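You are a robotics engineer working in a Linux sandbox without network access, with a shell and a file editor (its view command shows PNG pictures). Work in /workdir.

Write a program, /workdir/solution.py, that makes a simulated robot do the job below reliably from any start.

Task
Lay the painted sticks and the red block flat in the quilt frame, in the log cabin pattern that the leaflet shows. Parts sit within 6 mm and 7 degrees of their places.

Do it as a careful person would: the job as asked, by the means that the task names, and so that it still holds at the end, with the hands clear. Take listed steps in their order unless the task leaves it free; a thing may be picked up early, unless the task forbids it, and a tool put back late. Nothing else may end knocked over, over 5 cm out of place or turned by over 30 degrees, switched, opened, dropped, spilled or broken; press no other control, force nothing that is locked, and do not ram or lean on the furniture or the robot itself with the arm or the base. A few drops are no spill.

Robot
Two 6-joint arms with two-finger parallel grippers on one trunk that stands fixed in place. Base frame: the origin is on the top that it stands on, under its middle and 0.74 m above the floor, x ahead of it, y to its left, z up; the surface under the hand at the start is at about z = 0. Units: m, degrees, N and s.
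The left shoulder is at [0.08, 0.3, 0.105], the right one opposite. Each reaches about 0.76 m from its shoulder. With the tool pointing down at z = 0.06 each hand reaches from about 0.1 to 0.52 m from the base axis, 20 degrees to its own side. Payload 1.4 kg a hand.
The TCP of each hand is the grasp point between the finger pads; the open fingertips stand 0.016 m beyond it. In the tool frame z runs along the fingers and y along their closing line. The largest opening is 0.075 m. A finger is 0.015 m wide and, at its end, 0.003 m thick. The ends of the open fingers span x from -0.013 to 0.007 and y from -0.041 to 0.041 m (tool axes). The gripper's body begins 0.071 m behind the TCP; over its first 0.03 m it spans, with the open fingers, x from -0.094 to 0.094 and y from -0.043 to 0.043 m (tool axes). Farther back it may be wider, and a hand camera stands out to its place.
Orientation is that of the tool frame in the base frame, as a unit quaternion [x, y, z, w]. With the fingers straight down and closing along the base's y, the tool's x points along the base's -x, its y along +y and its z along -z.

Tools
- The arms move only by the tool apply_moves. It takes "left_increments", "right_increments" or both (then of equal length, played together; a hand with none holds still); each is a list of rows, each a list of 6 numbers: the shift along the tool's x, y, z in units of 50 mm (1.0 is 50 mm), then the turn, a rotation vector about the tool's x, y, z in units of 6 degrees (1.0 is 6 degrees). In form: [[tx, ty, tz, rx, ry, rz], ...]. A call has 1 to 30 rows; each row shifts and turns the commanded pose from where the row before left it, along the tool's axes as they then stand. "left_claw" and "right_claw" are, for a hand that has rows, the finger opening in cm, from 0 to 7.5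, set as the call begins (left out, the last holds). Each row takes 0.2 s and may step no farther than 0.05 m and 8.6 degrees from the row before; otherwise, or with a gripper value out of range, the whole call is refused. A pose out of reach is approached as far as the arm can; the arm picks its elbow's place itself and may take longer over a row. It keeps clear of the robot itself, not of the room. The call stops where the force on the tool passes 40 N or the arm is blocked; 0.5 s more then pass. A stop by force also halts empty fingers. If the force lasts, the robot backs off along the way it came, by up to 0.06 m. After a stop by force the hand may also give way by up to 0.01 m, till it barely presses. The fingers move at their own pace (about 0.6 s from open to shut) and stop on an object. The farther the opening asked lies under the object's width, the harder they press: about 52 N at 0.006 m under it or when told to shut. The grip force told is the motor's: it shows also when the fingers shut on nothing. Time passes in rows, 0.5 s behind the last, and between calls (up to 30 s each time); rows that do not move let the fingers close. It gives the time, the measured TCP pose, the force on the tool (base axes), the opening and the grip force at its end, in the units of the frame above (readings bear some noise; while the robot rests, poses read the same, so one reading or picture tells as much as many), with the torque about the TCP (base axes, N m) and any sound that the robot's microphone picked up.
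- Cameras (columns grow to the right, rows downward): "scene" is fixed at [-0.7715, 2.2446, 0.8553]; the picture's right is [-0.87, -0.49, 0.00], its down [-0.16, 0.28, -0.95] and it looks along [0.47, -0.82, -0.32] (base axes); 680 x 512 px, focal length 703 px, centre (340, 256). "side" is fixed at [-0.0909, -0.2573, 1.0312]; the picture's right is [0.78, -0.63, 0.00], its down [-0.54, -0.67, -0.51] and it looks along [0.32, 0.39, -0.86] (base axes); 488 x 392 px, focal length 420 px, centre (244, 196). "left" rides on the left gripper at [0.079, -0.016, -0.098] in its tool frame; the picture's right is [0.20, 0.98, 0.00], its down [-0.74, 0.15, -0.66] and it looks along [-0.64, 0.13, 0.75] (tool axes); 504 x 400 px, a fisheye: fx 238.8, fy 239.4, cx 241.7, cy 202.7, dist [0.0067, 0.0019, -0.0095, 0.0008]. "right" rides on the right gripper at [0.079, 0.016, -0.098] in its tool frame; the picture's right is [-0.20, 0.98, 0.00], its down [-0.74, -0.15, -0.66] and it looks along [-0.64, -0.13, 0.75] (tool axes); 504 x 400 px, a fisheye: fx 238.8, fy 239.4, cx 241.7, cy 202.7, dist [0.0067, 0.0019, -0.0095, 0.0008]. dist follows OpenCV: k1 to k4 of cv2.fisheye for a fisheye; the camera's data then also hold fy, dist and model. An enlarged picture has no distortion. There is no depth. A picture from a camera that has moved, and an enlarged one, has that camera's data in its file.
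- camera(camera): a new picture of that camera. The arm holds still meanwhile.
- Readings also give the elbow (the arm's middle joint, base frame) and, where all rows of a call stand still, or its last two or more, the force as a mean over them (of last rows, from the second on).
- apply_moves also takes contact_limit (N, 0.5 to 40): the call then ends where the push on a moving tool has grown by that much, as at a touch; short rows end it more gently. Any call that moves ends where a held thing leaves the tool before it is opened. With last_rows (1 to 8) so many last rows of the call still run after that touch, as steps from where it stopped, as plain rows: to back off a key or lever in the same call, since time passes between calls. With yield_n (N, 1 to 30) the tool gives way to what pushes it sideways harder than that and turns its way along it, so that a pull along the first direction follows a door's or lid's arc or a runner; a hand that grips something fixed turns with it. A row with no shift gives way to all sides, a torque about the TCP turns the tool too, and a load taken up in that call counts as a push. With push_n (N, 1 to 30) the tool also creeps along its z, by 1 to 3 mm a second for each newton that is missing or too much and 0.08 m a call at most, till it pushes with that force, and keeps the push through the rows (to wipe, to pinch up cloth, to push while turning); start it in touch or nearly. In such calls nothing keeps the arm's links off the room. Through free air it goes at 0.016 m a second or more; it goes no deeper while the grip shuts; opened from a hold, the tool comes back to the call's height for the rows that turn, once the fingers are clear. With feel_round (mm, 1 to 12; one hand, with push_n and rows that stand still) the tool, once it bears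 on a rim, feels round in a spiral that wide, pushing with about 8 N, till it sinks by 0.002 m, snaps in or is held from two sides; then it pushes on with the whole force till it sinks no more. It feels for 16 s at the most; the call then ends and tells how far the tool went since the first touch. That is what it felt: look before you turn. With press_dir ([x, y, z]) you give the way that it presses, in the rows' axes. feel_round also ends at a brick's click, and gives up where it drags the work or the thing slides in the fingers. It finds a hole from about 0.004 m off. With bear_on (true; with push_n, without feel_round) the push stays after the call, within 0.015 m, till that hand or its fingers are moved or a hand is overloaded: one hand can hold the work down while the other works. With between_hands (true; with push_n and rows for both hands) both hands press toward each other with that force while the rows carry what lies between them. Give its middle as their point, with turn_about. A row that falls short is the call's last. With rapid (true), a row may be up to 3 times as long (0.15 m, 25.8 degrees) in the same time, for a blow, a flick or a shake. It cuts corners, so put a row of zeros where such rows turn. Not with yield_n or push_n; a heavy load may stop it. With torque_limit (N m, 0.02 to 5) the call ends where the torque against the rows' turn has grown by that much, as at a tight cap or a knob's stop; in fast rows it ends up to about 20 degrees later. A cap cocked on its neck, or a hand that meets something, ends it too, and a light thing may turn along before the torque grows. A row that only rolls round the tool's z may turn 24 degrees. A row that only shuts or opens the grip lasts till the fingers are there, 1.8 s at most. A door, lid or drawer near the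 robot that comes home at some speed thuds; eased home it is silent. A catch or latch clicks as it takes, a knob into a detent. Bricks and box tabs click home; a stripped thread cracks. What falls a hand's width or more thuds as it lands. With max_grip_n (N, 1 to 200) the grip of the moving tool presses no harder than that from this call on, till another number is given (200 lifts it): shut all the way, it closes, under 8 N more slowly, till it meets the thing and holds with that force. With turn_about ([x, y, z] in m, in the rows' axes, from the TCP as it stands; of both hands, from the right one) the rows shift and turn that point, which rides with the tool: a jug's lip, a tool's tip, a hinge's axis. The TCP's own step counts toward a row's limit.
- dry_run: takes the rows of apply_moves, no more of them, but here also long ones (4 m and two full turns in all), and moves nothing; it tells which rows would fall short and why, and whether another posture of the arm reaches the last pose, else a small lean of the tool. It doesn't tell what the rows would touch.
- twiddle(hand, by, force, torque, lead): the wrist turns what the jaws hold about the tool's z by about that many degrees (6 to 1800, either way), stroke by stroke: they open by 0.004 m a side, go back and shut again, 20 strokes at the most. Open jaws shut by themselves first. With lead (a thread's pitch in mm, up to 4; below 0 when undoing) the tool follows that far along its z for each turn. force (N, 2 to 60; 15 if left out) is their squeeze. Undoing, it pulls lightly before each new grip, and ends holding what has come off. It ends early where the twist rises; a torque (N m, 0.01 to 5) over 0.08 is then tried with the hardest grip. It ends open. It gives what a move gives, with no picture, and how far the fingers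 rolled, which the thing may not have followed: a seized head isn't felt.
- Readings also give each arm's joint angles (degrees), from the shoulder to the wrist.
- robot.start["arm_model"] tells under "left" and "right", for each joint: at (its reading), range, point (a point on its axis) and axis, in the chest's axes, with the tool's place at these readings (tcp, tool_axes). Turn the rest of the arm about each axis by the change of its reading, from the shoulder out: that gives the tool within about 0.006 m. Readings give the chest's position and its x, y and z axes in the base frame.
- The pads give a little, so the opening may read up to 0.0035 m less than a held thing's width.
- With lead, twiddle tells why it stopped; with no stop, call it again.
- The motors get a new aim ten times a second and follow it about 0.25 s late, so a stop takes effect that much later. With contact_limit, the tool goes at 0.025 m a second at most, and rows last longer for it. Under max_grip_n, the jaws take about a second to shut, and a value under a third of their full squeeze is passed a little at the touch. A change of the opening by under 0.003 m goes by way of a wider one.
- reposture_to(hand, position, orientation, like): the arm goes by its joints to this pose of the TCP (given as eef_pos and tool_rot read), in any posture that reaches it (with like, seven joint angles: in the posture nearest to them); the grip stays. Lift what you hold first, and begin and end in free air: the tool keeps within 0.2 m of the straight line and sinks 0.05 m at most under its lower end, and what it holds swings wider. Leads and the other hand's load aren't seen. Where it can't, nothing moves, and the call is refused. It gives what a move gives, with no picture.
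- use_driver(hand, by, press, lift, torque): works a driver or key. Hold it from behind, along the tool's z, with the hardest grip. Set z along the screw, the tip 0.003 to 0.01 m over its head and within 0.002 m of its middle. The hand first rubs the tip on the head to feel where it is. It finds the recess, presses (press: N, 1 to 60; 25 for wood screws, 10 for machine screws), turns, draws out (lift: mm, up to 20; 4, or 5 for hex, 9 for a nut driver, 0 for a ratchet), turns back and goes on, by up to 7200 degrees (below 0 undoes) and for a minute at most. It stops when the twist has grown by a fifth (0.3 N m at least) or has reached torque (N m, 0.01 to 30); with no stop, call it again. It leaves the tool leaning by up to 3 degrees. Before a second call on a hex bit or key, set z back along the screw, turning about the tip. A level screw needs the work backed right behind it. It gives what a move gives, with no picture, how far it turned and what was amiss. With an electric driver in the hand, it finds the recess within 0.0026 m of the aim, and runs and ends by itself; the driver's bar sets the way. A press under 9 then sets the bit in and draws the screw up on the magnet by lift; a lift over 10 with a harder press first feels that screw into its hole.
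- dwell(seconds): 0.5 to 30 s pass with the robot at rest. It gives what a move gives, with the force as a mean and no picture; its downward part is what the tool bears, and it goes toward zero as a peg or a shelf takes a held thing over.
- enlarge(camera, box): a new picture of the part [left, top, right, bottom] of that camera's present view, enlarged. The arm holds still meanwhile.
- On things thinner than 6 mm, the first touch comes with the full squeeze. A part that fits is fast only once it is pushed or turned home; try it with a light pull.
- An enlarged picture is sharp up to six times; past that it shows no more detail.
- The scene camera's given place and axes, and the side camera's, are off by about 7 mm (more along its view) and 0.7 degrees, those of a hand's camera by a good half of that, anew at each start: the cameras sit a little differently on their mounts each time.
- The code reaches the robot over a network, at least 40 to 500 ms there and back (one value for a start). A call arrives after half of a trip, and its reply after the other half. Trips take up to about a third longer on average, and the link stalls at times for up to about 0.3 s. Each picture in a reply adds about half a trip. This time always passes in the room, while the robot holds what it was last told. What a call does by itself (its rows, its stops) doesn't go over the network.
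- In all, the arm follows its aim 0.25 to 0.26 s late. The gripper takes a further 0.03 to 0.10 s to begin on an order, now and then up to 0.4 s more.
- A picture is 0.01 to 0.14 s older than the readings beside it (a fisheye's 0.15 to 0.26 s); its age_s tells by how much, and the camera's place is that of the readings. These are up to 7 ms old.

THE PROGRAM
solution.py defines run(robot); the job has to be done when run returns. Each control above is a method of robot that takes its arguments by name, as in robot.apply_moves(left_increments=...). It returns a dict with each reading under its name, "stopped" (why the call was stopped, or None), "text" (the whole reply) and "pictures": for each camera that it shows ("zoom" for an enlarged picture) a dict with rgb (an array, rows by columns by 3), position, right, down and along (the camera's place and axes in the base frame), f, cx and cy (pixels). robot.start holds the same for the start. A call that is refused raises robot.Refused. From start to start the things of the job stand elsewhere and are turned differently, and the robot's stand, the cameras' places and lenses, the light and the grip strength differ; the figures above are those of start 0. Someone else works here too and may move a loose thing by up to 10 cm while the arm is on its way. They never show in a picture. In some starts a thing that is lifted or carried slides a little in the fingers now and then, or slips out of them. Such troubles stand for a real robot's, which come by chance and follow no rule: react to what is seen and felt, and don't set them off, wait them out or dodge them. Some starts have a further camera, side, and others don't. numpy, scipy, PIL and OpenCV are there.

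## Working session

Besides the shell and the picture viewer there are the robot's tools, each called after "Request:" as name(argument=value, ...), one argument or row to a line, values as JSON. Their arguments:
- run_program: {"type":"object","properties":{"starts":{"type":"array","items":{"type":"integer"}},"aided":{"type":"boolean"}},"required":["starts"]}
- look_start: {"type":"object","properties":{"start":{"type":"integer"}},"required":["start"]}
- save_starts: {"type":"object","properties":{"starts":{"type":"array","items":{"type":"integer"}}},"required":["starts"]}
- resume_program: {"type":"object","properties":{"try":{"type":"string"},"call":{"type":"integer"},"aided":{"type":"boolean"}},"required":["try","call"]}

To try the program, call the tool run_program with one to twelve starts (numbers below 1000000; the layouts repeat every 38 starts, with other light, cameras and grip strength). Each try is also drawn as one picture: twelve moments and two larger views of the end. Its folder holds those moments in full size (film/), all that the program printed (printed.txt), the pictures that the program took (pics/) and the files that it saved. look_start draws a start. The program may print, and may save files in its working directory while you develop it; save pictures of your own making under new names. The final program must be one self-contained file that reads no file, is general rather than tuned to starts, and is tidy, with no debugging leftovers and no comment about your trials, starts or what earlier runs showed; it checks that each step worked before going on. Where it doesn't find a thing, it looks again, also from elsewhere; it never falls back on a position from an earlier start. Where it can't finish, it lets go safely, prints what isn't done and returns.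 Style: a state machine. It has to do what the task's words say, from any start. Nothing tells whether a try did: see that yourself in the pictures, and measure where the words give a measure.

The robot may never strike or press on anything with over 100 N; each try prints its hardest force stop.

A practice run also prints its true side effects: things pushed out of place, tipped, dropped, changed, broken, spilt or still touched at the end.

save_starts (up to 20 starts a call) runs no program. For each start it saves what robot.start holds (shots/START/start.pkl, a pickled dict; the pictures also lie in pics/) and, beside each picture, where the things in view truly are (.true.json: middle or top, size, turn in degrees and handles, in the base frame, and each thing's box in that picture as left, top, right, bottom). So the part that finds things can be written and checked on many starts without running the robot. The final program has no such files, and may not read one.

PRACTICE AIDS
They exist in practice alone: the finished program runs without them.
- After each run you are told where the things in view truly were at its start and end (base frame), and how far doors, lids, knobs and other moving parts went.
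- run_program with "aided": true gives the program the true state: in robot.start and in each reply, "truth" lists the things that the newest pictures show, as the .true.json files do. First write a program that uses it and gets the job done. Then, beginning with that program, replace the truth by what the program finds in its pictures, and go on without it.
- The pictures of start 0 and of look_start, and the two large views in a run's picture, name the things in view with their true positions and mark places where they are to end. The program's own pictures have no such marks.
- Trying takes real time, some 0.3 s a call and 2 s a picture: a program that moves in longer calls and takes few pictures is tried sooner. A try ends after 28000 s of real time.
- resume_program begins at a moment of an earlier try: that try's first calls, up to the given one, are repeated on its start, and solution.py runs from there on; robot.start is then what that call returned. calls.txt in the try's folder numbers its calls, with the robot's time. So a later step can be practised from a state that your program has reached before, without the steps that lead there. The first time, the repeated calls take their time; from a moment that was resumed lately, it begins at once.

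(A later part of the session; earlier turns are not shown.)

```bash
cd /workdir; cat src/p80_planning.py
```

```text
# --------------------------------------------------------------------------- planning

HOVER, AIM = 26 * MM, 15 * MM
RELEASE = 7 * MM


def hand_poses(heading, pitch, lean, height):
    """Tool poses over the origin, with the lowest corner of the shut fingers at this height."""
    height = height + 6 * MM * np.abs(np.sin(pitch)) + 3 * MM * np.abs(np.sin(lean))
    return shift(z=height) @ turn(2, heading) @ turn(0, lean) @ turn(1, pitch) @ DOWN @ shift(z=-TIP)


def grasps(part, exact):
    """Tool poses in a part's axes that hold it, with their costs. Those not exact only serve to move it."""
    span = max(part.half[0] - (22 if exact else 10) * MM, 0)
    along, heading, pitch, lean, skew, depth = grid(
        np.linspace(-span, span, 7 if span > 20 * MM else 3 if span else 1),
        np.arange(0, 2 * np.pi, part.period), DEG * np.arange(-60, 61, 7.5),
        *([[0], [0], [8 * MM if part.is_block else 11 * MM]] if exact else
          [DEG * np.arange(-18, 19, 9), DEG * np.arange(-16, 17, 8), MM * np.array([7, 10, 13])]))
    costs = ((along / 0.05) ** 2 + (pitch / 0.5) ** 2 + (lean / 0.2) ** 2 + (skew / 0.2) ** 2
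             + (not exact) * ((15 * MM - depth) / (4 * MM)) ** 2)
    depth = depth + (3 * MM + part.half[1]) * np.abs(np.sin(lean))
    return turn(2, heading) @ shift(along) @ hand_poses(skew, pitch, lean, part.half[2] - depth), costs


def closeness(gaps):
    """The cost of passing something with these gaps."""
    return np.where(gaps > 0.7 * MM, (4 * MM / np.maximum(gaps, 0.7 * MM)) ** 2, np.inf)


def resemblance(tools, tool):
    """How much alike tool poses are to one in place, and in both place and attitude; from 0 to 1."""
    apart = ((tools - tool) ** 2).sum(1)
    near = np.exp(-apart[:, 3] / 0.06 ** 2)
    return near, near * np.exp(-apart[:, :3].sum(1) / 0.15)


@dataclass
class Way:
    """A way into a part's slot: the end (a corner of the block) that leads, the gap that is left
    for a finger at its side, and by how much the part is turned round."""

    part: Part
    lead: np.ndarray
    gap: float
    flip: float

    @property
    def ends(self):
        """The leading and the other end, in the slot's axes."""
        return np.outer((1, -1), np.r_[self.lead, 0] * self.part.half)

    @property
    def ledges(self):
        """How high above the frame's floor the rim or the neighbour stands at each end."""
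        beyond = carry(self.part.slot, self.ends + 5 * MM * np.sign(self.ends))
        return np.where(np.abs(beyond[:, :2]).max(1) > FRAME_INNER, FRAME_TOP - FRAME_FLOOR - 1 * MM, SECTION)

    @property
    def release_height(self):
        return 9.5 * MM if self.part.is_block else -1 * MM

    def stages(self, frame):
        """The part's poses on its way in: it hovers, the leading end dips in and slides to its wall,
        the other end dips in, and it goes down."""
        (near, far), length, last = self.ledges, 2 * self.part.half[0], self.release_height
        dip = min(length / 6, 9 * MM)
        low, over = max(near - dip, 1.5 * MM), far + 4 * MM + 0.02 * length
        advance, front, back = np.array([
            (-5 * MM, near + 10 * MM, over + 14 * MM), (-5 * MM, low, over), (0, low, over),
            (0, low - 1 * MM, max(far - dip, 1.5 * MM) - 1 * MM), (0, last, last)]).T
        slope = np.arcsin((back - front) / length)
        corner = self.ends[0] - (0, 0, self.part.half[2])
        return (frame @ self.part.slot @ shift(*corner)
                @ shift(advance * self.lead[0], advance * self.lead[1] + self.gap, front)
                @ turn(1, self.lead[0] * slope) @ turn(0, -self.lead[1] * slope) @ shift(*-corner) @ turn(2, self.flip))

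    def heights(self, frame, pose):
        """How high above the frame's floor the ends of the part are in this pose."""
        return carry(inv(frame @ self.part.slot) @ pose @ turn(2, -self.flip), self.ends)[:, 2]


@dataclass
class Pick:
    """A way to take a part: the tool's pose in the part's axes and the opening to come with."""

    arm: Arm
    grasp: np.ndarray
    opening: float
    direct: bool


class Planner:
    """Chooses among sampled hand poses by reach and clearance; after failures it chooses less strictly."""

    def __init__(self, world, use):
        self.world, self.use, self.random = world, use, np.random.default_rng(0)
        self.whim, self.failures = 0, []

    def costs(self, arm, poses, opening, *ignored):
        """Dear near a joint's end, an obstacle or a pose that has failed; infinite where the tool cannot be."""
        tools = poses.reshape(-1, 4, 4)
        readings = arm.model.readings_for(tools)
        room = arm.kinematics.room(readings)
        gaps = np.zeros(len(room))
        openings = np.broadcast_to(opening, poses.shape[:-2]).ravel()
        reachable = np.flatnonzero(room > 0)
        for first in range(0, len(reachable), 1000):
            some = reachable[first:first + 1000]
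            gaps[some] = self.world.clearance(arm, readings[some], openings[some], *ignored)
        costs = (8 * DEG / (np.abs(room) + 4 * DEG)) ** 2 + closeness(gaps)
        for failed in (tool for culprit, tool in self.failures if culprit is arm):
            costs += np.dot((2, 4), resemblance(tools, failed))
        return costs.reshape(poses.shape[:-2])

    def ranked(self, costs, count):
        """Indices of the cheapest finite costs."""
        costs = costs + self.whim * self.random.random(costs.shape)
        order = np.argsort(costs, axis=None)[:count]
        return [np.unravel_index(index, costs.shape) for index in order if np.isfinite(costs.flat[index])]

    def permitted(self, arm, pose, opening):
        """Whether the robot's guard lets the arm come down to this pose and stray a little from it.
        The guard goes by where the other arm and the fingers are, so these are moved first."""
        self.use(arm)
        arm.ready_fingers(opening)
        goal = arm.model.readings_for(pose)
        above = [arm.tucked(end * (0.6, 1, 1, 1, 1, 1)) for end in (arm.readings, goal)]
        around = goal + DEG * np.array([(1, 0, 1, 1, 0, 0), (-1, 0, 1, 1, 0, 0), (0, 0, -1, -1, 0, 0)])
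        return arm.allows(np.array([*above, arm.raised(goal, HOVER), goal, *around]))

    def choices(self, arms, tools, costs, openings, count):
        """The cheapest permitted pairs of an arm (rows) and a tool pose (columns), each unlike the last."""
        costs = costs + self.whim * self.random.random(costs.shape)
        for _ in range(count):
            side, index = np.unravel_index(costs.argmin(), costs.shape)
            if not np.isfinite(costs[side, index]):
                return
            opening = np.broadcast_to(openings, costs.shape)[side, index]
            if self.permitted(arms[side], tools[index], opening):
                yield arms[side], index, opening
            costs[side] += np.dot((0.5, 3), resemblance(tools, tools[index]))
            costs[side, index] = np.inf

    def pick_costs(self, arm, part, tools):
        """The cost of coming down on the part with each tool pose, and the best opening for it.
        The fingers must be free all the way from that opening to the part's sides."""
        openings = 2 * part.half[1] + MM * np.array([1, 8, 12, 17] + [22] * part.is_block)
        free = arm.kinematics.room(arm.model.readings_for(shift(z=AIM) @ tools)) > -2 * DEG
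        costs = np.full((len(tools), len(openings)), np.inf)
        for column, opening in zip(costs.T, openings):
            column[free] = self.costs(arm, tools[free], opening, part)
            free &= np.isfinite(column)
            if free.any():
                skin = carry(tools[free], both_fingers(FINGER_SKIN, opening).reshape(-1, 3))
                column[free] += closeness(distances(skin, part.solids()).min(1))
        return costs.min(1), openings[costs.argmin(1)]

    def ways_in(self, part):
        """The ways into the part's slot, with their costs.
        It is cheaper to press towards where the frame stood at first, so that it does not wander."""
        gaps = [gap for gap in MM * np.array([12, 26, 42]) if gap < self.world.leeway(part) - 20 * MM] or [0.0]
        ways = [Way(part, np.array(lead), gap, flip) for gap in gaps for flip in np.arange(0, 2 * np.pi, part.period)
                for lead in itertools.product((-1, 1), (-1, 1) if part.is_block else (0,))]
        astray = (inv(self.world.frame.pose @ part.slot) @ self.world.frame_home @ part.slot)[:2, 3]
        return ways, np.array([60 * way.gap + 0.5 * (way.lead @ astray < -5 * MM) for way in ways])

    def slot_costs(self, arm, part, held_by):
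        """The cost of laying the part, for each way in (rows) and each grasp (columns).
        Once it is held, the fingertips may brush its neighbours' tops."""
        ways, costs = self.ways_in(part)
        stages = np.array([way.stages(self.world.frame.pose)[[0, 2, 4]] for way in ways])
        tools = shift(z=2.5 * MM if arm.held else 0.0) @ stages[:, :, None] @ held_by
        return costs[:, None] + self.costs(arm, tools, 2 * part.half[1] + RELEASE, part).max(1)

    def way_in(self, arm, part, grasp):
        """The best way in that the robot permits with this grasp, or None."""
        ways, _ = self.ways_in(part)
        tools = np.array([way.stages(self.world.frame.pose)[-1] for way in ways]) @ grasp
        costs = self.slot_costs(arm, part, grasp[None]).T
        for _, index, _ in self.choices([arm], tools, costs, 2 * part.half[1] + RELEASE, 6):
            return ways[index]

    def direct_pick(self, part):
        """A grasp with which one arm can both take the part and lay it."""
        arms, (held_by, base_costs) = self.world.arms, grasps(part, exact=True)
        costs, openings = zip(*(self.pick_costs(arm, part, part.pose @ held_by) for arm in arms))
        costs = np.array(costs) + base_costs
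        for arm, row in zip(arms, costs):
            if np.isfinite(row).any():
                row[np.isfinite(row)] += self.slot_costs(arm, part, held_by[np.isfinite(row)]).min(0)
        costs[costs > 14 + 4 * self.whim] = np.inf
        for arm, index, opening in self.choices(arms, part.pose @ held_by, costs, openings, 8):
            if self.way_in(arm, part, held_by[index]):
                return Pick(arm, held_by[index], opening, True)

    def relay_pick(self, part):
        """A grasp with which an arm can take the part to a handier spot; the best ones are varied a little."""
        arms, (held_by, base_costs) = self.world.arms, grasps(part, exact=False)
        costs = np.min([self.pick_costs(arm, part, part.pose @ held_by)[0] for arm in arms], 0)
        if not np.isfinite(costs).any():
            return None
        parents = np.repeat(self.ranked(costs + base_costs, 8), 150)
        strays = self.random.normal(size=(3, len(parents)))
        varied = flat_pose(*strays * [[2 * MM], [2 * MM], [2 * DEG]]) @ held_by[parents]
        held_by = np.vstack([held_by[np.isfinite(costs)], varied])
        base_costs = np.r_[base_costs[np.isfinite(costs)], base_costs[parents] + 0.5 * (strays ** 2).sum(0)]
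        costs, openings = zip(*(self.pick_costs(arm, part, part.pose @ held_by) for arm in arms))
        costs = np.array(costs) + base_costs
        costs[costs > 18 + 6 * self.whim] = np.inf
        for arm, index, opening in self.choices(arms, part.pose @ held_by, costs, openings, 30):
            if self.spot(arm, part, held_by[index]) is not None:
                return Pick(arm, held_by[index], opening, False)

    def spot(self, arm, part, grasp):
        """A free spot where the arm can put the part down, and from which it can then be laid."""
        world = self.world
        x, y, yaw = grid(np.arange(0.1, 0.5, 0.02), np.arange(-0.45, 0.65, 0.02), DEG * np.arange(0, 360, 15))
        spots = flat_pose(x, y, yaw)
        spots[:, 2, 3] = world.floor(spots[:, :3, 3]) + part.rest
        room = distances(carry(spots, spine(part, 13)), world.solids(arm, part), FAR + part.half[1]).min(1) - part.half[1]
        spots, room = spots[room > 12 * MM], room[room > 12 * MM]
        costs = self.reach_costs(arm, spots @ grasp) + 300 * np.maximum(21 * MM - room, 0)
        costs += 3 * np.linalg.norm(spots[:, :2, 3] - world.frame.pose[:2, 3], axis=1)
        costs += 40 * np.maximum(0.19 - np.linalg.norm(spots[:, :2, 3], axis=1), 0)
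        spots, costs = spots[np.isfinite(costs)], costs[np.isfinite(costs)]
        held_by, base_costs = grasps(part, exact=True)
        onward = np.full(len(spots), 30.0)
        for other in world.arms:
            laying = self.slot_costs(other, part, held_by).min(0) + base_costs
            for index, in self.ranked(laying, 60)[::3]:
                onward = np.minimum(onward, laying[index] + self.reach_costs(other, spots @ held_by[index]))
        best, opening = np.array(self.ranked(costs + onward, 200), int).ravel(), 2 * part.half[1] + RELEASE
        if len(best):
            costs = (costs + onward)[best] + self.costs(arm, spots[best] @ grasp, opening, part)
            for _, index, _ in self.choices([arm], spots[best] @ grasp, costs[None], opening, 10):
                return spots[best[index]]

    def reach_costs(self, arm, tools):
        """A quick cost from reach alone, keeping away from the arm's base."""
        room = arm.kinematics.room(arm.model.readings_for(shift(z=HOVER) @ tools))
        free = (room > 2 * DEG) & (np.linalg.norm(tools[:, :2, 3] - arm.kinematics.base, axis=1) > 0.2)
        return np.where(free, (14 * DEG / (np.abs(room) + 4 * DEG)) ** 2, np.inf)

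    def shove(self, part, start, end, headings, leans=(0,)):
        """An arm and two tool poses that take its shut fingertips from start to end (poses of the tips)."""
        heading, pitch, lean = grid(headings, DEG * np.arange(-45, 46, 15), leans)
        tools = np.array([start, end])[:, None] @ hand_poses(heading, pitch, lean, 0)
        costs = np.array([self.costs(arm, tools[0], SHUT) + self.costs(arm, tools[1], SHUT, part)
                          for arm in self.world.arms]) + (pitch / 0.5) ** 2 + (lean / 0.2) ** 2
        for arm, index, _ in self.choices(self.world.arms, tools[1], costs, SHUT, 14):
            return arm, tools[:, index]
        raise Trouble("no hand can push it")

    def awkwardness(self, places):
        """How unhandy it is if a part lies at these places: far from the arms, or close to something tall."""
        world = self.world
        reach = np.array([np.linalg.norm(places[:, :2] - arm.kinematics.base, axis=1) for arm in world.arms])
        tall = TRUNK + (world.leaflet.solids() if world.leaflet else [])
        tall += [solid for arm in world.arms for solid in arm.stand_solids(guarded=True)]
        room = distances(places + (0, 0, 0.05), tall, 0.12)
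        return np.interp(reach.min(0), (0.5, 0.63, 0.9), (0, 13, 80)) + 80 * (0.12 - room)

    def tug(self, part):
        """An arm, its opening and the tool poses with which a fingertip hooks the part and takes it to a handier place.
        A push that is not square on a face may as well send the part along that face's normal."""
        world, centre, options = self.world, part.pose[:3, 3], []
        lengths, here = np.arange(0.03, 0.14, 0.025), self.awkwardness(centre[None])[0]
        axes = turn(2, yaw_of(part.pose))[:3, :2]
        for bearing in DEG * np.arange(0, 360, 15):
            local = turn(2, bearing)[:2, 0]
            face, squareness = np.abs(local).argmax(), np.abs(local).max()
            start = np.clip(-local * part.half[face] / squareness, SECTION / 2 - part.half[:2], part.half[:2] - SECTION / 2)
            start[face] = -np.sign(local[face]) * part.half[face]
            start -= local * 10 * MM / squareness
            moves = np.multiply.outer(np.outer(lengths, np.linspace(0, 1, 26)), axes @ local)
            sweep = carry(part.pose, spine(part)) + moves[:, :, None]
            room = distances(sweep, world.thing_solids(part), 21 * MM + part.half[1]).min(-1) - part.half[1]
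            worse = self.awkwardness(centre + moves[:, -1]) - here
            aside = self.awkwardness(centre + 25 * MM * np.sign(local[face]) * axes.T[[face]])[0] - here
            costs = worse + max(aside, 0) - 150 * (room[:, -1] - room[:, 0]) + 5 * lengths
            costs[(room.min(1) < np.minimum(room[:, 0], 6 * MM) - 1 * MM) | (np.maximum(worse, aside) > 2.5)] = np.inf
            if costs.min() < 0.5 + self.whim:
                tips = centre + moves[costs.argmin(), ::5] + axes @ start + (0, 0, 2 * MM)
                options += [(costs.min() + 6 * (1 - squareness) + cost, arm, opening, tools)
                            for arm in world.arms for cost, opening, tools in self.strokes(arm, part, tips)]
        for index, in self.ranked(np.array([option[0] for option in options]), 30):
            _, arm, opening, tools = options[index]
            gaps = world.clearance(arm, subdivide(arm.model.readings_for(tools), 5), opening, part)
            if gaps.min() > -1 * MM and all(self.permitted(arm, tool, opening) for tool in tools[[0, -1]]):
                return arm, opening, tools
        raise Trouble("no hand can get at it")

    def strokes(self, arm, part, tips, count=400):
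        """Costs, openings and tool poses that take the shut fingertips, or one of the open ones,
        through these points, leaning no more than they must."""
        x, y = (tips[:, :2] - arm.kinematics.base).T
        pitches = DEG * np.arange(-32, 73, 3)
        bases = (shift(*tips.T) @ turn(2, np.arctan2(y, x)))[:, None] @ turn(1, -pitches) @ DOWN
        for side, widest in [(0, (60, 200)), (-1, (35, 60)), (1, (35, 60))]:
            opening = abs(side) * OPEN
            tilts, rolls = DEG * self.random.triangular(np.negative(widest), 0, widest, (count, 2)).T
            hands = turn(0, tilts) @ turn(2, rolls) @ shift(0, side * (OPEN / 2 + 1.5 * MM), -TIP)
            tools = bases @ hands[:, None, None]
            leaning = 8 * (1 + tools[..., 2, 2]) + 0.5 * np.abs(pitches) + abs(side)
            starts = self.costs(arm, tools[:, 0], opening, part) + leaning[:, 0]
            for best, in self.ranked(starts.min(1), 4):
                costs = self.costs(arm, tools[best], opening, part) + leaning[best]
                stroke = tools[best, np.arange(len(tips)), costs.argmin(1)]
                skin = carry(stroke[0], both_fingers(FINGER_SKIN, opening))
                yield costs.min(1).max() - 300 * distances(skin, part.solids(), 0.0).min(), opening, stroke

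    def outlooks(self, arm, count=1500):
        """Sampled postures that hold the camera well above the table and clear of everything."""
        azimuth, out, height, pitch, tilt, roll = self.random.uniform(
            (-105 * DEG, 0.19, 0.1, -40 * DEG, -22 * DEG, -108 * DEG), (105 * DEG, 0.45, 0.27, 10 * DEG, 22 * DEG, 108 * DEG),
            (count, 6)).T
        readings = arm.kinematics.inverse(shift(*arm.kinematics.base) @ turn(2, azimuth) @ shift(out, 0, height)
                                          @ turn(1, pitch) @ turn(0, tilt) @ DOWN @ turn(2, roll))
        readings = readings[arm.kinematics.room(readings) > 2 * DEG]
        return readings[self.world.clearance(arm, readings, OPEN) > 22 * MM]

    def over(self, pose, current):
        """An arm (the current one if it is handy) and a tool pose that points at a place."""
        options = []
        for arm in self.world.arms:
            x, y = pose[:2, 3] - arm.kinematics.base
            tools = shift(*pose[:3, 3]) @ turn(2, np.arctan2(y, x)) @ turn(1, DEG * np.arange(30, -46, -15)) @ DOWN
            costs = self.costs(arm, shift(z=2 * HOVER) @ tools, OPEN) + 3 * (1 + tools[:, 2, 2]) + 2 * (arm is not current)
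            options.append((costs.min(), arm, tools[costs.argmin()]))
        return min(options, key=lambda option: option[0])[1:]

    def nearby(self, arm, tool, count=300):
        """Sampled postures some way above a tool pose, with what it costs to stray to each."""
        strays = self.random.normal(size=(count, 6)) * self.random.random((count, 1))
        readings = arm.raised(arm.model.readings_for(tool) + strays * DEG * np.array([6, 0, 8, 12, 8, 15]),
                              self.random.uniform(0.04, 0.13, count))
        fine = np.flatnonzero(arm.kinematics.room(readings) > 0)
        if len(fine):
            fine = fine[self.world.room(arm, readings[fine], arm.opening if arm.held else OPEN) > 15 * MM]
        if len(fine) < 5:
            return (outlooks := self.outlooks(arm)), np.zeros(len(outlooks))
        return readings[fine], np.linalg.norm(strays[fine], axis=1)
```

```bash
cd /workdir; cat dev/devkit.py dev/sol_resume.py dev/sol_dev.py; cat dev/sum.py; ls runs | tail -30
```

```text
"""dev wrapper: logs states, calls, fits; pickles the job for resuming."""
import os,sys,time,pickle,json,traceback
os.environ['OMP_NUM_THREADS']=os.environ['OPENBLAS_NUM_THREADS']='1'
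import numpy as np,cv2
cv2.setNumThreads(1)
import quilt as Q
from quilt import *
np.set_printoptions(precision=1,suppress=True,linewidth=200)
U=np.r_[[1e3]*3,[1/DEG]*3]
class G: calls=0;clock=0;f=None;looks=0;truth={};job=None;dir='.'
def log(*a):
    if G.f: print(*a,file=G.f,flush=True)
class Rob:
    def __init__(s,r): s.r=r;s.start=r.start;s.Refused=r.Refused
    def __getattr__(s,n):
        def f(**k):
            r=getattr(s.r,n)(**k);G.calls+=1;G.clock=r.get('clock',G.clock)
            if r.get('truth'): G.truth={t['name']:t for t in r['truth']}
            if r.get('stopped'): log('   STOP',G.calls,r['stopped'])
            if n=='dry_run' and 'would fall' in r['text']: log('   dry',r['text'][:150].replace('\n',' '))
            t=r.get('text','')
            for line in t.split('\n'):
                if 'out of reach' in line and n!='dry_run': log('   SHORT',G.calls,line[line.index(':')+1:][:150],'q',r.get(line.split()[0]+'_joint angles'))
                if 'sound' in line or 'heard' in line or 'thud' in line: log('   SOUND',G.calls,line[:150])
            G.last=r
            return r
        return f
RGB={}
class P(pickle.Pickler):
    def persistent_id(s,o):
        if isinstance(o,Rob): return ('robot',)
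        if isinstance(o,type) and o.__name__=='Refused': return ('refused',)
        if isinstance(o,np.ndarray) and o.nbytes>150000:
            if id(o) not in RGB:
                f=os.path.abspath(f'st/a{len(RGB)}.npy');np.save(f,o);RGB[id(o)]=(f,o)
            return ('npy',RGB[id(o)][0])
def load(f,robot=None):
    C={}
    class UP(pickle.Unpickler):
        def persistent_load(s,p):
            if p[0]=='robot': return robot
            if p[0]=='refused': return robot.Refused if robot else Trouble
            if p[1] not in C:
                C[p[1]]=np.load(p[1]) if p[0]=='npy' else cv2.imread(p[1])[...,::-1].copy();RGB[id(C[p[1]])]=(p[1],C[p[1]])
            return C[p[1]]
    return UP(open(f,'rb')).load()
def hook(cls,name,after):
    f=getattr(cls,name)
    def g(*a,**k):
        r=f(*a,**k);after(r,*a,**k);return r
    setattr(cls,name,g)
def install():
    def fit(r,pic,thing,guess,spread,reach,solids=()):
        if getattr(pic,'n',None) is None: return
        pic.fits.append((thing.name,np.vstack([pic.project(carry(r.pose,o.points)) for o in thing.outlines]).astype(np.float32),r.good() or len(r.visible)>4 and r.firm(.45)))
        pickle.dump(pic.fits,open(f'st/l{pic.n}.fit','wb'))
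        if sys._getframe(2).f_code.co_name.startswith('track'):
            log('     fit',sys._getframe(2).f_code.co_name[6:],thing.name[:12],'d',to_vector(inv(guess)@r.pose)*U,*(('vis',r.visible,'sup',r.support) if len(r.visible)==4 else ('%.1f/%.1f'%(r.support.sum(),r.visible.sum()),'%.2f'%r.least_share,'' if r.firm(.45) or len(r.visible)==8 else 'WEAK')),'str %.1f'%r.strain)
    hook(Picture,'fit',fit)
    def look(r,job):
        r[1].n=G.calls;r[1].fits=[];cv2.imwrite(f'st/l{G.calls}.png',r[0].rgb[...,::-1]);s=r[0]
        pickle.dump(dict(hand=job.arm.hand,readings=s.readings,trend=s.trend,opening=s.opening,screens=s.screens,truth=G.truth),open(f'st/l{G.calls}.shot','wb'))
        log('   look',G.calls,job.arm.hand,'tcp',job.arm.tool[:3,3]*1e3)
    hook(Job,'look',look)
    hook(Arm,'go',lambda r,arm,*a,**k:log('   go',G.calls,sys._getframe(2).f_code.co_name,'miss',r*1e3,'F',G.last.get(arm.hand+'_wrist_force')))
    def sent(r,arm,*a,**k):
        d=(arm.aim-arm.readings)/DEG
        if abs(d).max()>2.5 or abs(d-np.clip(d,*(arm.lag(arm.readings)/DEG))).max()>.9 and arm.tool[2,3]>.045: log('   DEV',G.calls,d,'q',arm.readings/DEG)
    hook(Arm,'send',sent)
    def record(name):
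        f=getattr(Arm,name)
        def g(arm,*a,**k):
            b=(arm.readings,arm.aim);c=G.clock
            try: return f(arm,*a,**k)
            finally:
                with open('moves.pkl','ab') as o: pickle.dump(dict(n=G.calls,kind=name,hand=arm.hand,q0=b[0],a0=b[1],aims=a[0] if a else None,q=arm.readings,a=arm.aim,held=bool(arm.held),z=arm.tool[2,3],load=arm.kinematics.load(arm.readings),dt=G.clock-c,F=G.last.get(arm.hand+'_wrist_force'),who=[x.name for x in traceback.extract_stack()[-6:-1]]),o)
        setattr(Arm,name,g)
    record('send');record('anchor')
    hook(Arm,'set_fingers',lambda r,arm,o:log('   fingers',G.calls,'%.1f -> %.1f'%(o*1e3,arm.opening*1e3)))
    hook(Arm,'anchor',lambda r,arm:log('   anchor',G.calls,sys._getframe(2).f_code.co_name))
    hook(World,'offset',lambda r,w,p,q:log('   offset',r*U) if sys._getframe(2).f_code.co_name=='judge' else 0)
    def hunted(r,sc,part,views,*a):
        t=G.truth.get(part.name);f=G.truth.get('quilt frame')
        log('   hunt %.2f'%r[0],r[1] is not None and (r[1][:3,3]*1e3,'yaw %.0f tilt %.0f'%(yaw_of(r[1])/DEG,np.arccos(r[1][2,2])/DEG)),t and (np.array(t['centre'])*1e3,t['yaw'],t['tilt']))
    hook(Scout,'hunt',hunted)
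    hook(Scout,'paint_in_slots',lambda r,*a:log('   shares',(r.mean(1)*100).astype(int)))
    hook(Planner,'tug',lambda r,P,p:log('   tug',r[0].hand,r[1],'move',(carry(r[2][[0,-1]],[(0,0,TIP)])[:,0]*1e3).ravel(),'lean',np.arccos(-r[2][:,2,2])/DEG))
    hook(Way,'heights',lambda r,*a:log('   heights',r*1e3,a[0].ledges*1e3))
    hook(Planner,'way_in',lambda r,*a:log('   way',r and (r.lead,r.gap,round(r.flip/DEG))) if sys._getframe(2).f_code.co_name=='insert' else 0)
STATES='plan locate judge begin survey calibrate chart choose search approach grasp put_down bring find_frame insert check push press drag recover review inspect finish'.split()
def describe(job,n):
    p=job.part;x=''
    if n in('approach','drag') and p.pose is not None:
        x=f'at {p.pose[:3,3]*1e3} yaw {yaw_of(p.pose)/DEG:.0f}'
        if n=='approach': k=job.pick;x+=f' {k.arm.hand} {"direct" if k.direct else "RELAY"} grasp {to_vector(k.grasp)[:3]*1e3} z {k.grasp[:3,2].round(2).tolist()} open {k.opening*1e3:.0f}'
    return (p.name if p else '')+' '+x
def report(job):
    T=G.truth
    if 'quilt frame' not in T: return
    f=T['quilt frame'];y=yaw_of(job.world.frame.pose);F=flat_pose(*f['centre'][:2],y+wrap(f['yaw']*DEG-y,np.pi/2));out=[]
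    for p in job.world.parts:
        if p.name in T:
            t=T[p.name];o=inv(F@p.slot)@flat_pose(*t['centre'][:2],t['yaw']*DEG,t['centre'][2]);out.append((np.linalg.norm(o[:3,3])*1e3,abs(wrap(yaw_of(o),p.period))/DEG,t['tilt']))
    log('TRUTH n',len(out),'worst mm/deg/tilt',np.max(out,0))
def inject(robot,chance):
    rg=np.random.default_rng(int(abs(sum(robot.start['left_joint angles']))*10+robot.start['pictures']['left']['rgb'].sum()%1000))
    if rg.random()<.5: return
    log('INJECTING')
    def maybe(r,arm,*a,**k):
        if arm.held and arm.opening>.01 and sys._getframe(2).f_code.co_name in('travel','grasp') and rg.random()<chance:
            for claw in(arm.opening*100+1.2,0.): robot.apply_moves(**{arm.hand+'_increments':[[0.]*6]*2,arm.hand+'_claw':float(claw)})
            log('   DROPPED',arm.held.name,arm.tool[:3,3]*1e3);arm.send(np.tile(arm.aim,(1,1)))
    hook(Arm,'follow',maybe)
def main(robot,resume=None,after=None,until=None,drops=0):
    os.makedirs('st',exist_ok=True);G.f=open('log.txt','w');robot=Rob(robot);install()
    if resume:
        G.calls,first,job=load(resume,robot);refresh(job)
    else: job,first=Job(robot),'begin'
    G.job=job
    if drops: inject(robot,drops)
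    for n in STATES:
        if hasattr(Job,n):
            def mk(n,f):
                def g(self):
                    if until and until(self,n): return None
                    log(f'{G.calls} t={G.clock:.0f} cpu={time.process_time():.0f} {n.upper()}',describe(self,n))
                    if self.charted or n in('chart','calibrate'): P(open(f'st/s{G.calls}_{n}.pkl','wb')).dump((G.calls,n,self))
                    try: r=f(self)
                    except (Trouble,robot.Refused) as e: log('   TROUBLE',e);raise
                    if n in('chart','review'):
                        w=self.world;log('   leaflet',w.leaflet and w.leaflet.pose[:2,3]*1e3,'trays',[(t.pose[:2,3]*1e3,round(yaw_of(t.pose)/DEG)) for t in w.trays],'frame',w.frame.pose[:2,3]*1e3,[sum(e.shot.model is a.model for e in self.frame_sightings) for a in self.arms])
                        log('   seen',{p.name[0]+p.paint[:3]:(len(self.scout.believe(p)),len(p.sightings)) for p in w.parts})
                    return r
                g.__name__=n;return g
            setattr(Job,n,mk(n,getattr(Job,n)))
    try:
        if after: after(job,robot)
        else: job.run(getattr(job,first))
    except Exception: log(traceback.format_exc());raise
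    finally:
        log('END',G.calls,G.clock,'laid',len(job.world.laid),'troubles',job.troubles)
    if robot.start.get('truth'): robot.camera(camera='scene');report(job)
def refresh(job):
    """bring an old pickled job up to the present classes"""
    r=job.arms[0].robot;fresh=Job(Rob(type('R',(),dict(start=pickle.load(open('/workdir/shots/0/start.pkl','rb')),Refused=r.Refused if r else Trouble))))
    job.mishaps=fresh.mishaps
    for a,b in [(job,fresh),(job.world,fresh.world),(job.planner,fresh.planner),(job.scout,fresh.scout)]:
        for k,v in b.__dict__.items(): a.__dict__.setdefault(k,v)
    for p,q in zip(job.world.parts,fresh.world.parts):
        keep={k:getattr(p,k) for k in('pose','sightings','askew','last_place') if hasattr(p,k)};p.__dict__.update(q.__dict__);p.__dict__.update(keep)
    job.world.set_laid(job.world.laid)
import sys,glob
sys.path.insert(0,'/workdir/dev')
import devkit
from quilt import *
SPECS=[('020_start44',934,'insert'),('020_start44',954,'check'),('020_start48',910,'insert'),('020_start48',930,'check'),('020_start39',762,'plan'),('020_start38',1102,'plan')]
def run(robot):
    def gap(s):
        job=devkit.load(f'/workdir/runs/{s[0]}/st/s{s[1]}_{s[2]}.pkl')[2]
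        return sum(np.abs(a.kinematics.read(robot.start,a.hand)-a.readings).sum() for a in job.arms)
    s=min(SPECS,key=gap);print(s,gap(s));devkit.RGB.clear()
    devkit.main(robot,resume=f'/workdir/runs/{s[0]}/st/s{s[1]}_{s[2]}.pkl',until=lambda job,n:job.troubles>8 or job.rounds>14)
import sys
sys.path.insert(0,'/workdir/dev')
import devkit
def run(robot):
    devkit.main(robot,until=lambda job,n:job.troubles>16 or job.rounds>14)
import sys,glob,re
for d in sorted(glob.glob('/workdir/runs/'+sys.argv[1]+'*'),key=lambda d:int(d.split('start')[-1])):
    L=open(d+'/log.txt').read().split('\n');print('==',d.split('/')[-1]);seq=[];cur=None
    ab=dict(SEARCH='S',APPROACH='a',GRASP='g',PUT_DOWN='D',BRING='b',FIND_FRAME='F',INSERT='i',CHECK='c',PUSH='p',PRESS='P',DRAG='G',RECOVER='R',INSPECT='I',SURVEY='V',CALIBRATE='K',CHART='H',NUDGE='N',LOCATE='L',JUDGE='')
    for l in L:
        m=re.match(r'(\d+) t=(\d+) cpu=(\d+) ([A-Z_]+) ?(\w+)? ?(\w+)?',l)
        if m:
            n=m[5] and m[5][0]+m[6][:3]
            if m[4]!='CHOOSE' and n!=cur: cur=n;seq.append(f' {n}@{m[1]}:')
            seq.append(ab.get(m[4],''))
        elif 'TROUBLE' in l: seq.append('['+l.split('TROUBLE ')[1][-28:]+']')
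        elif 'SHORT' in l: seq.append('<'+l.split('SHORT ')[1][:110]+'>' if len(sys.argv)>2 else '<s>')
        elif 'DROPPED' in l: seq.append('!')
        elif 'SOUND' in l: seq.append('<snd>')
        elif l.startswith(('END','TRUTH','Traceback')): seq.append('\n'+l)
    print(''.join(seq))
030_start94
030_start98
031_start114
031_start152
032_start114
032_start152
032_start38
032_start76
033_start38
034_start38
035_start114
035_start152
035_start38
035_start76
036_start114
036_start152
036_start38
036_start76
037_start113
037_start116
037_start126
037_start128
037_start132
037_start136
037_start147
037_start190
037_start79
037_start80
037_start81
037_start82
```

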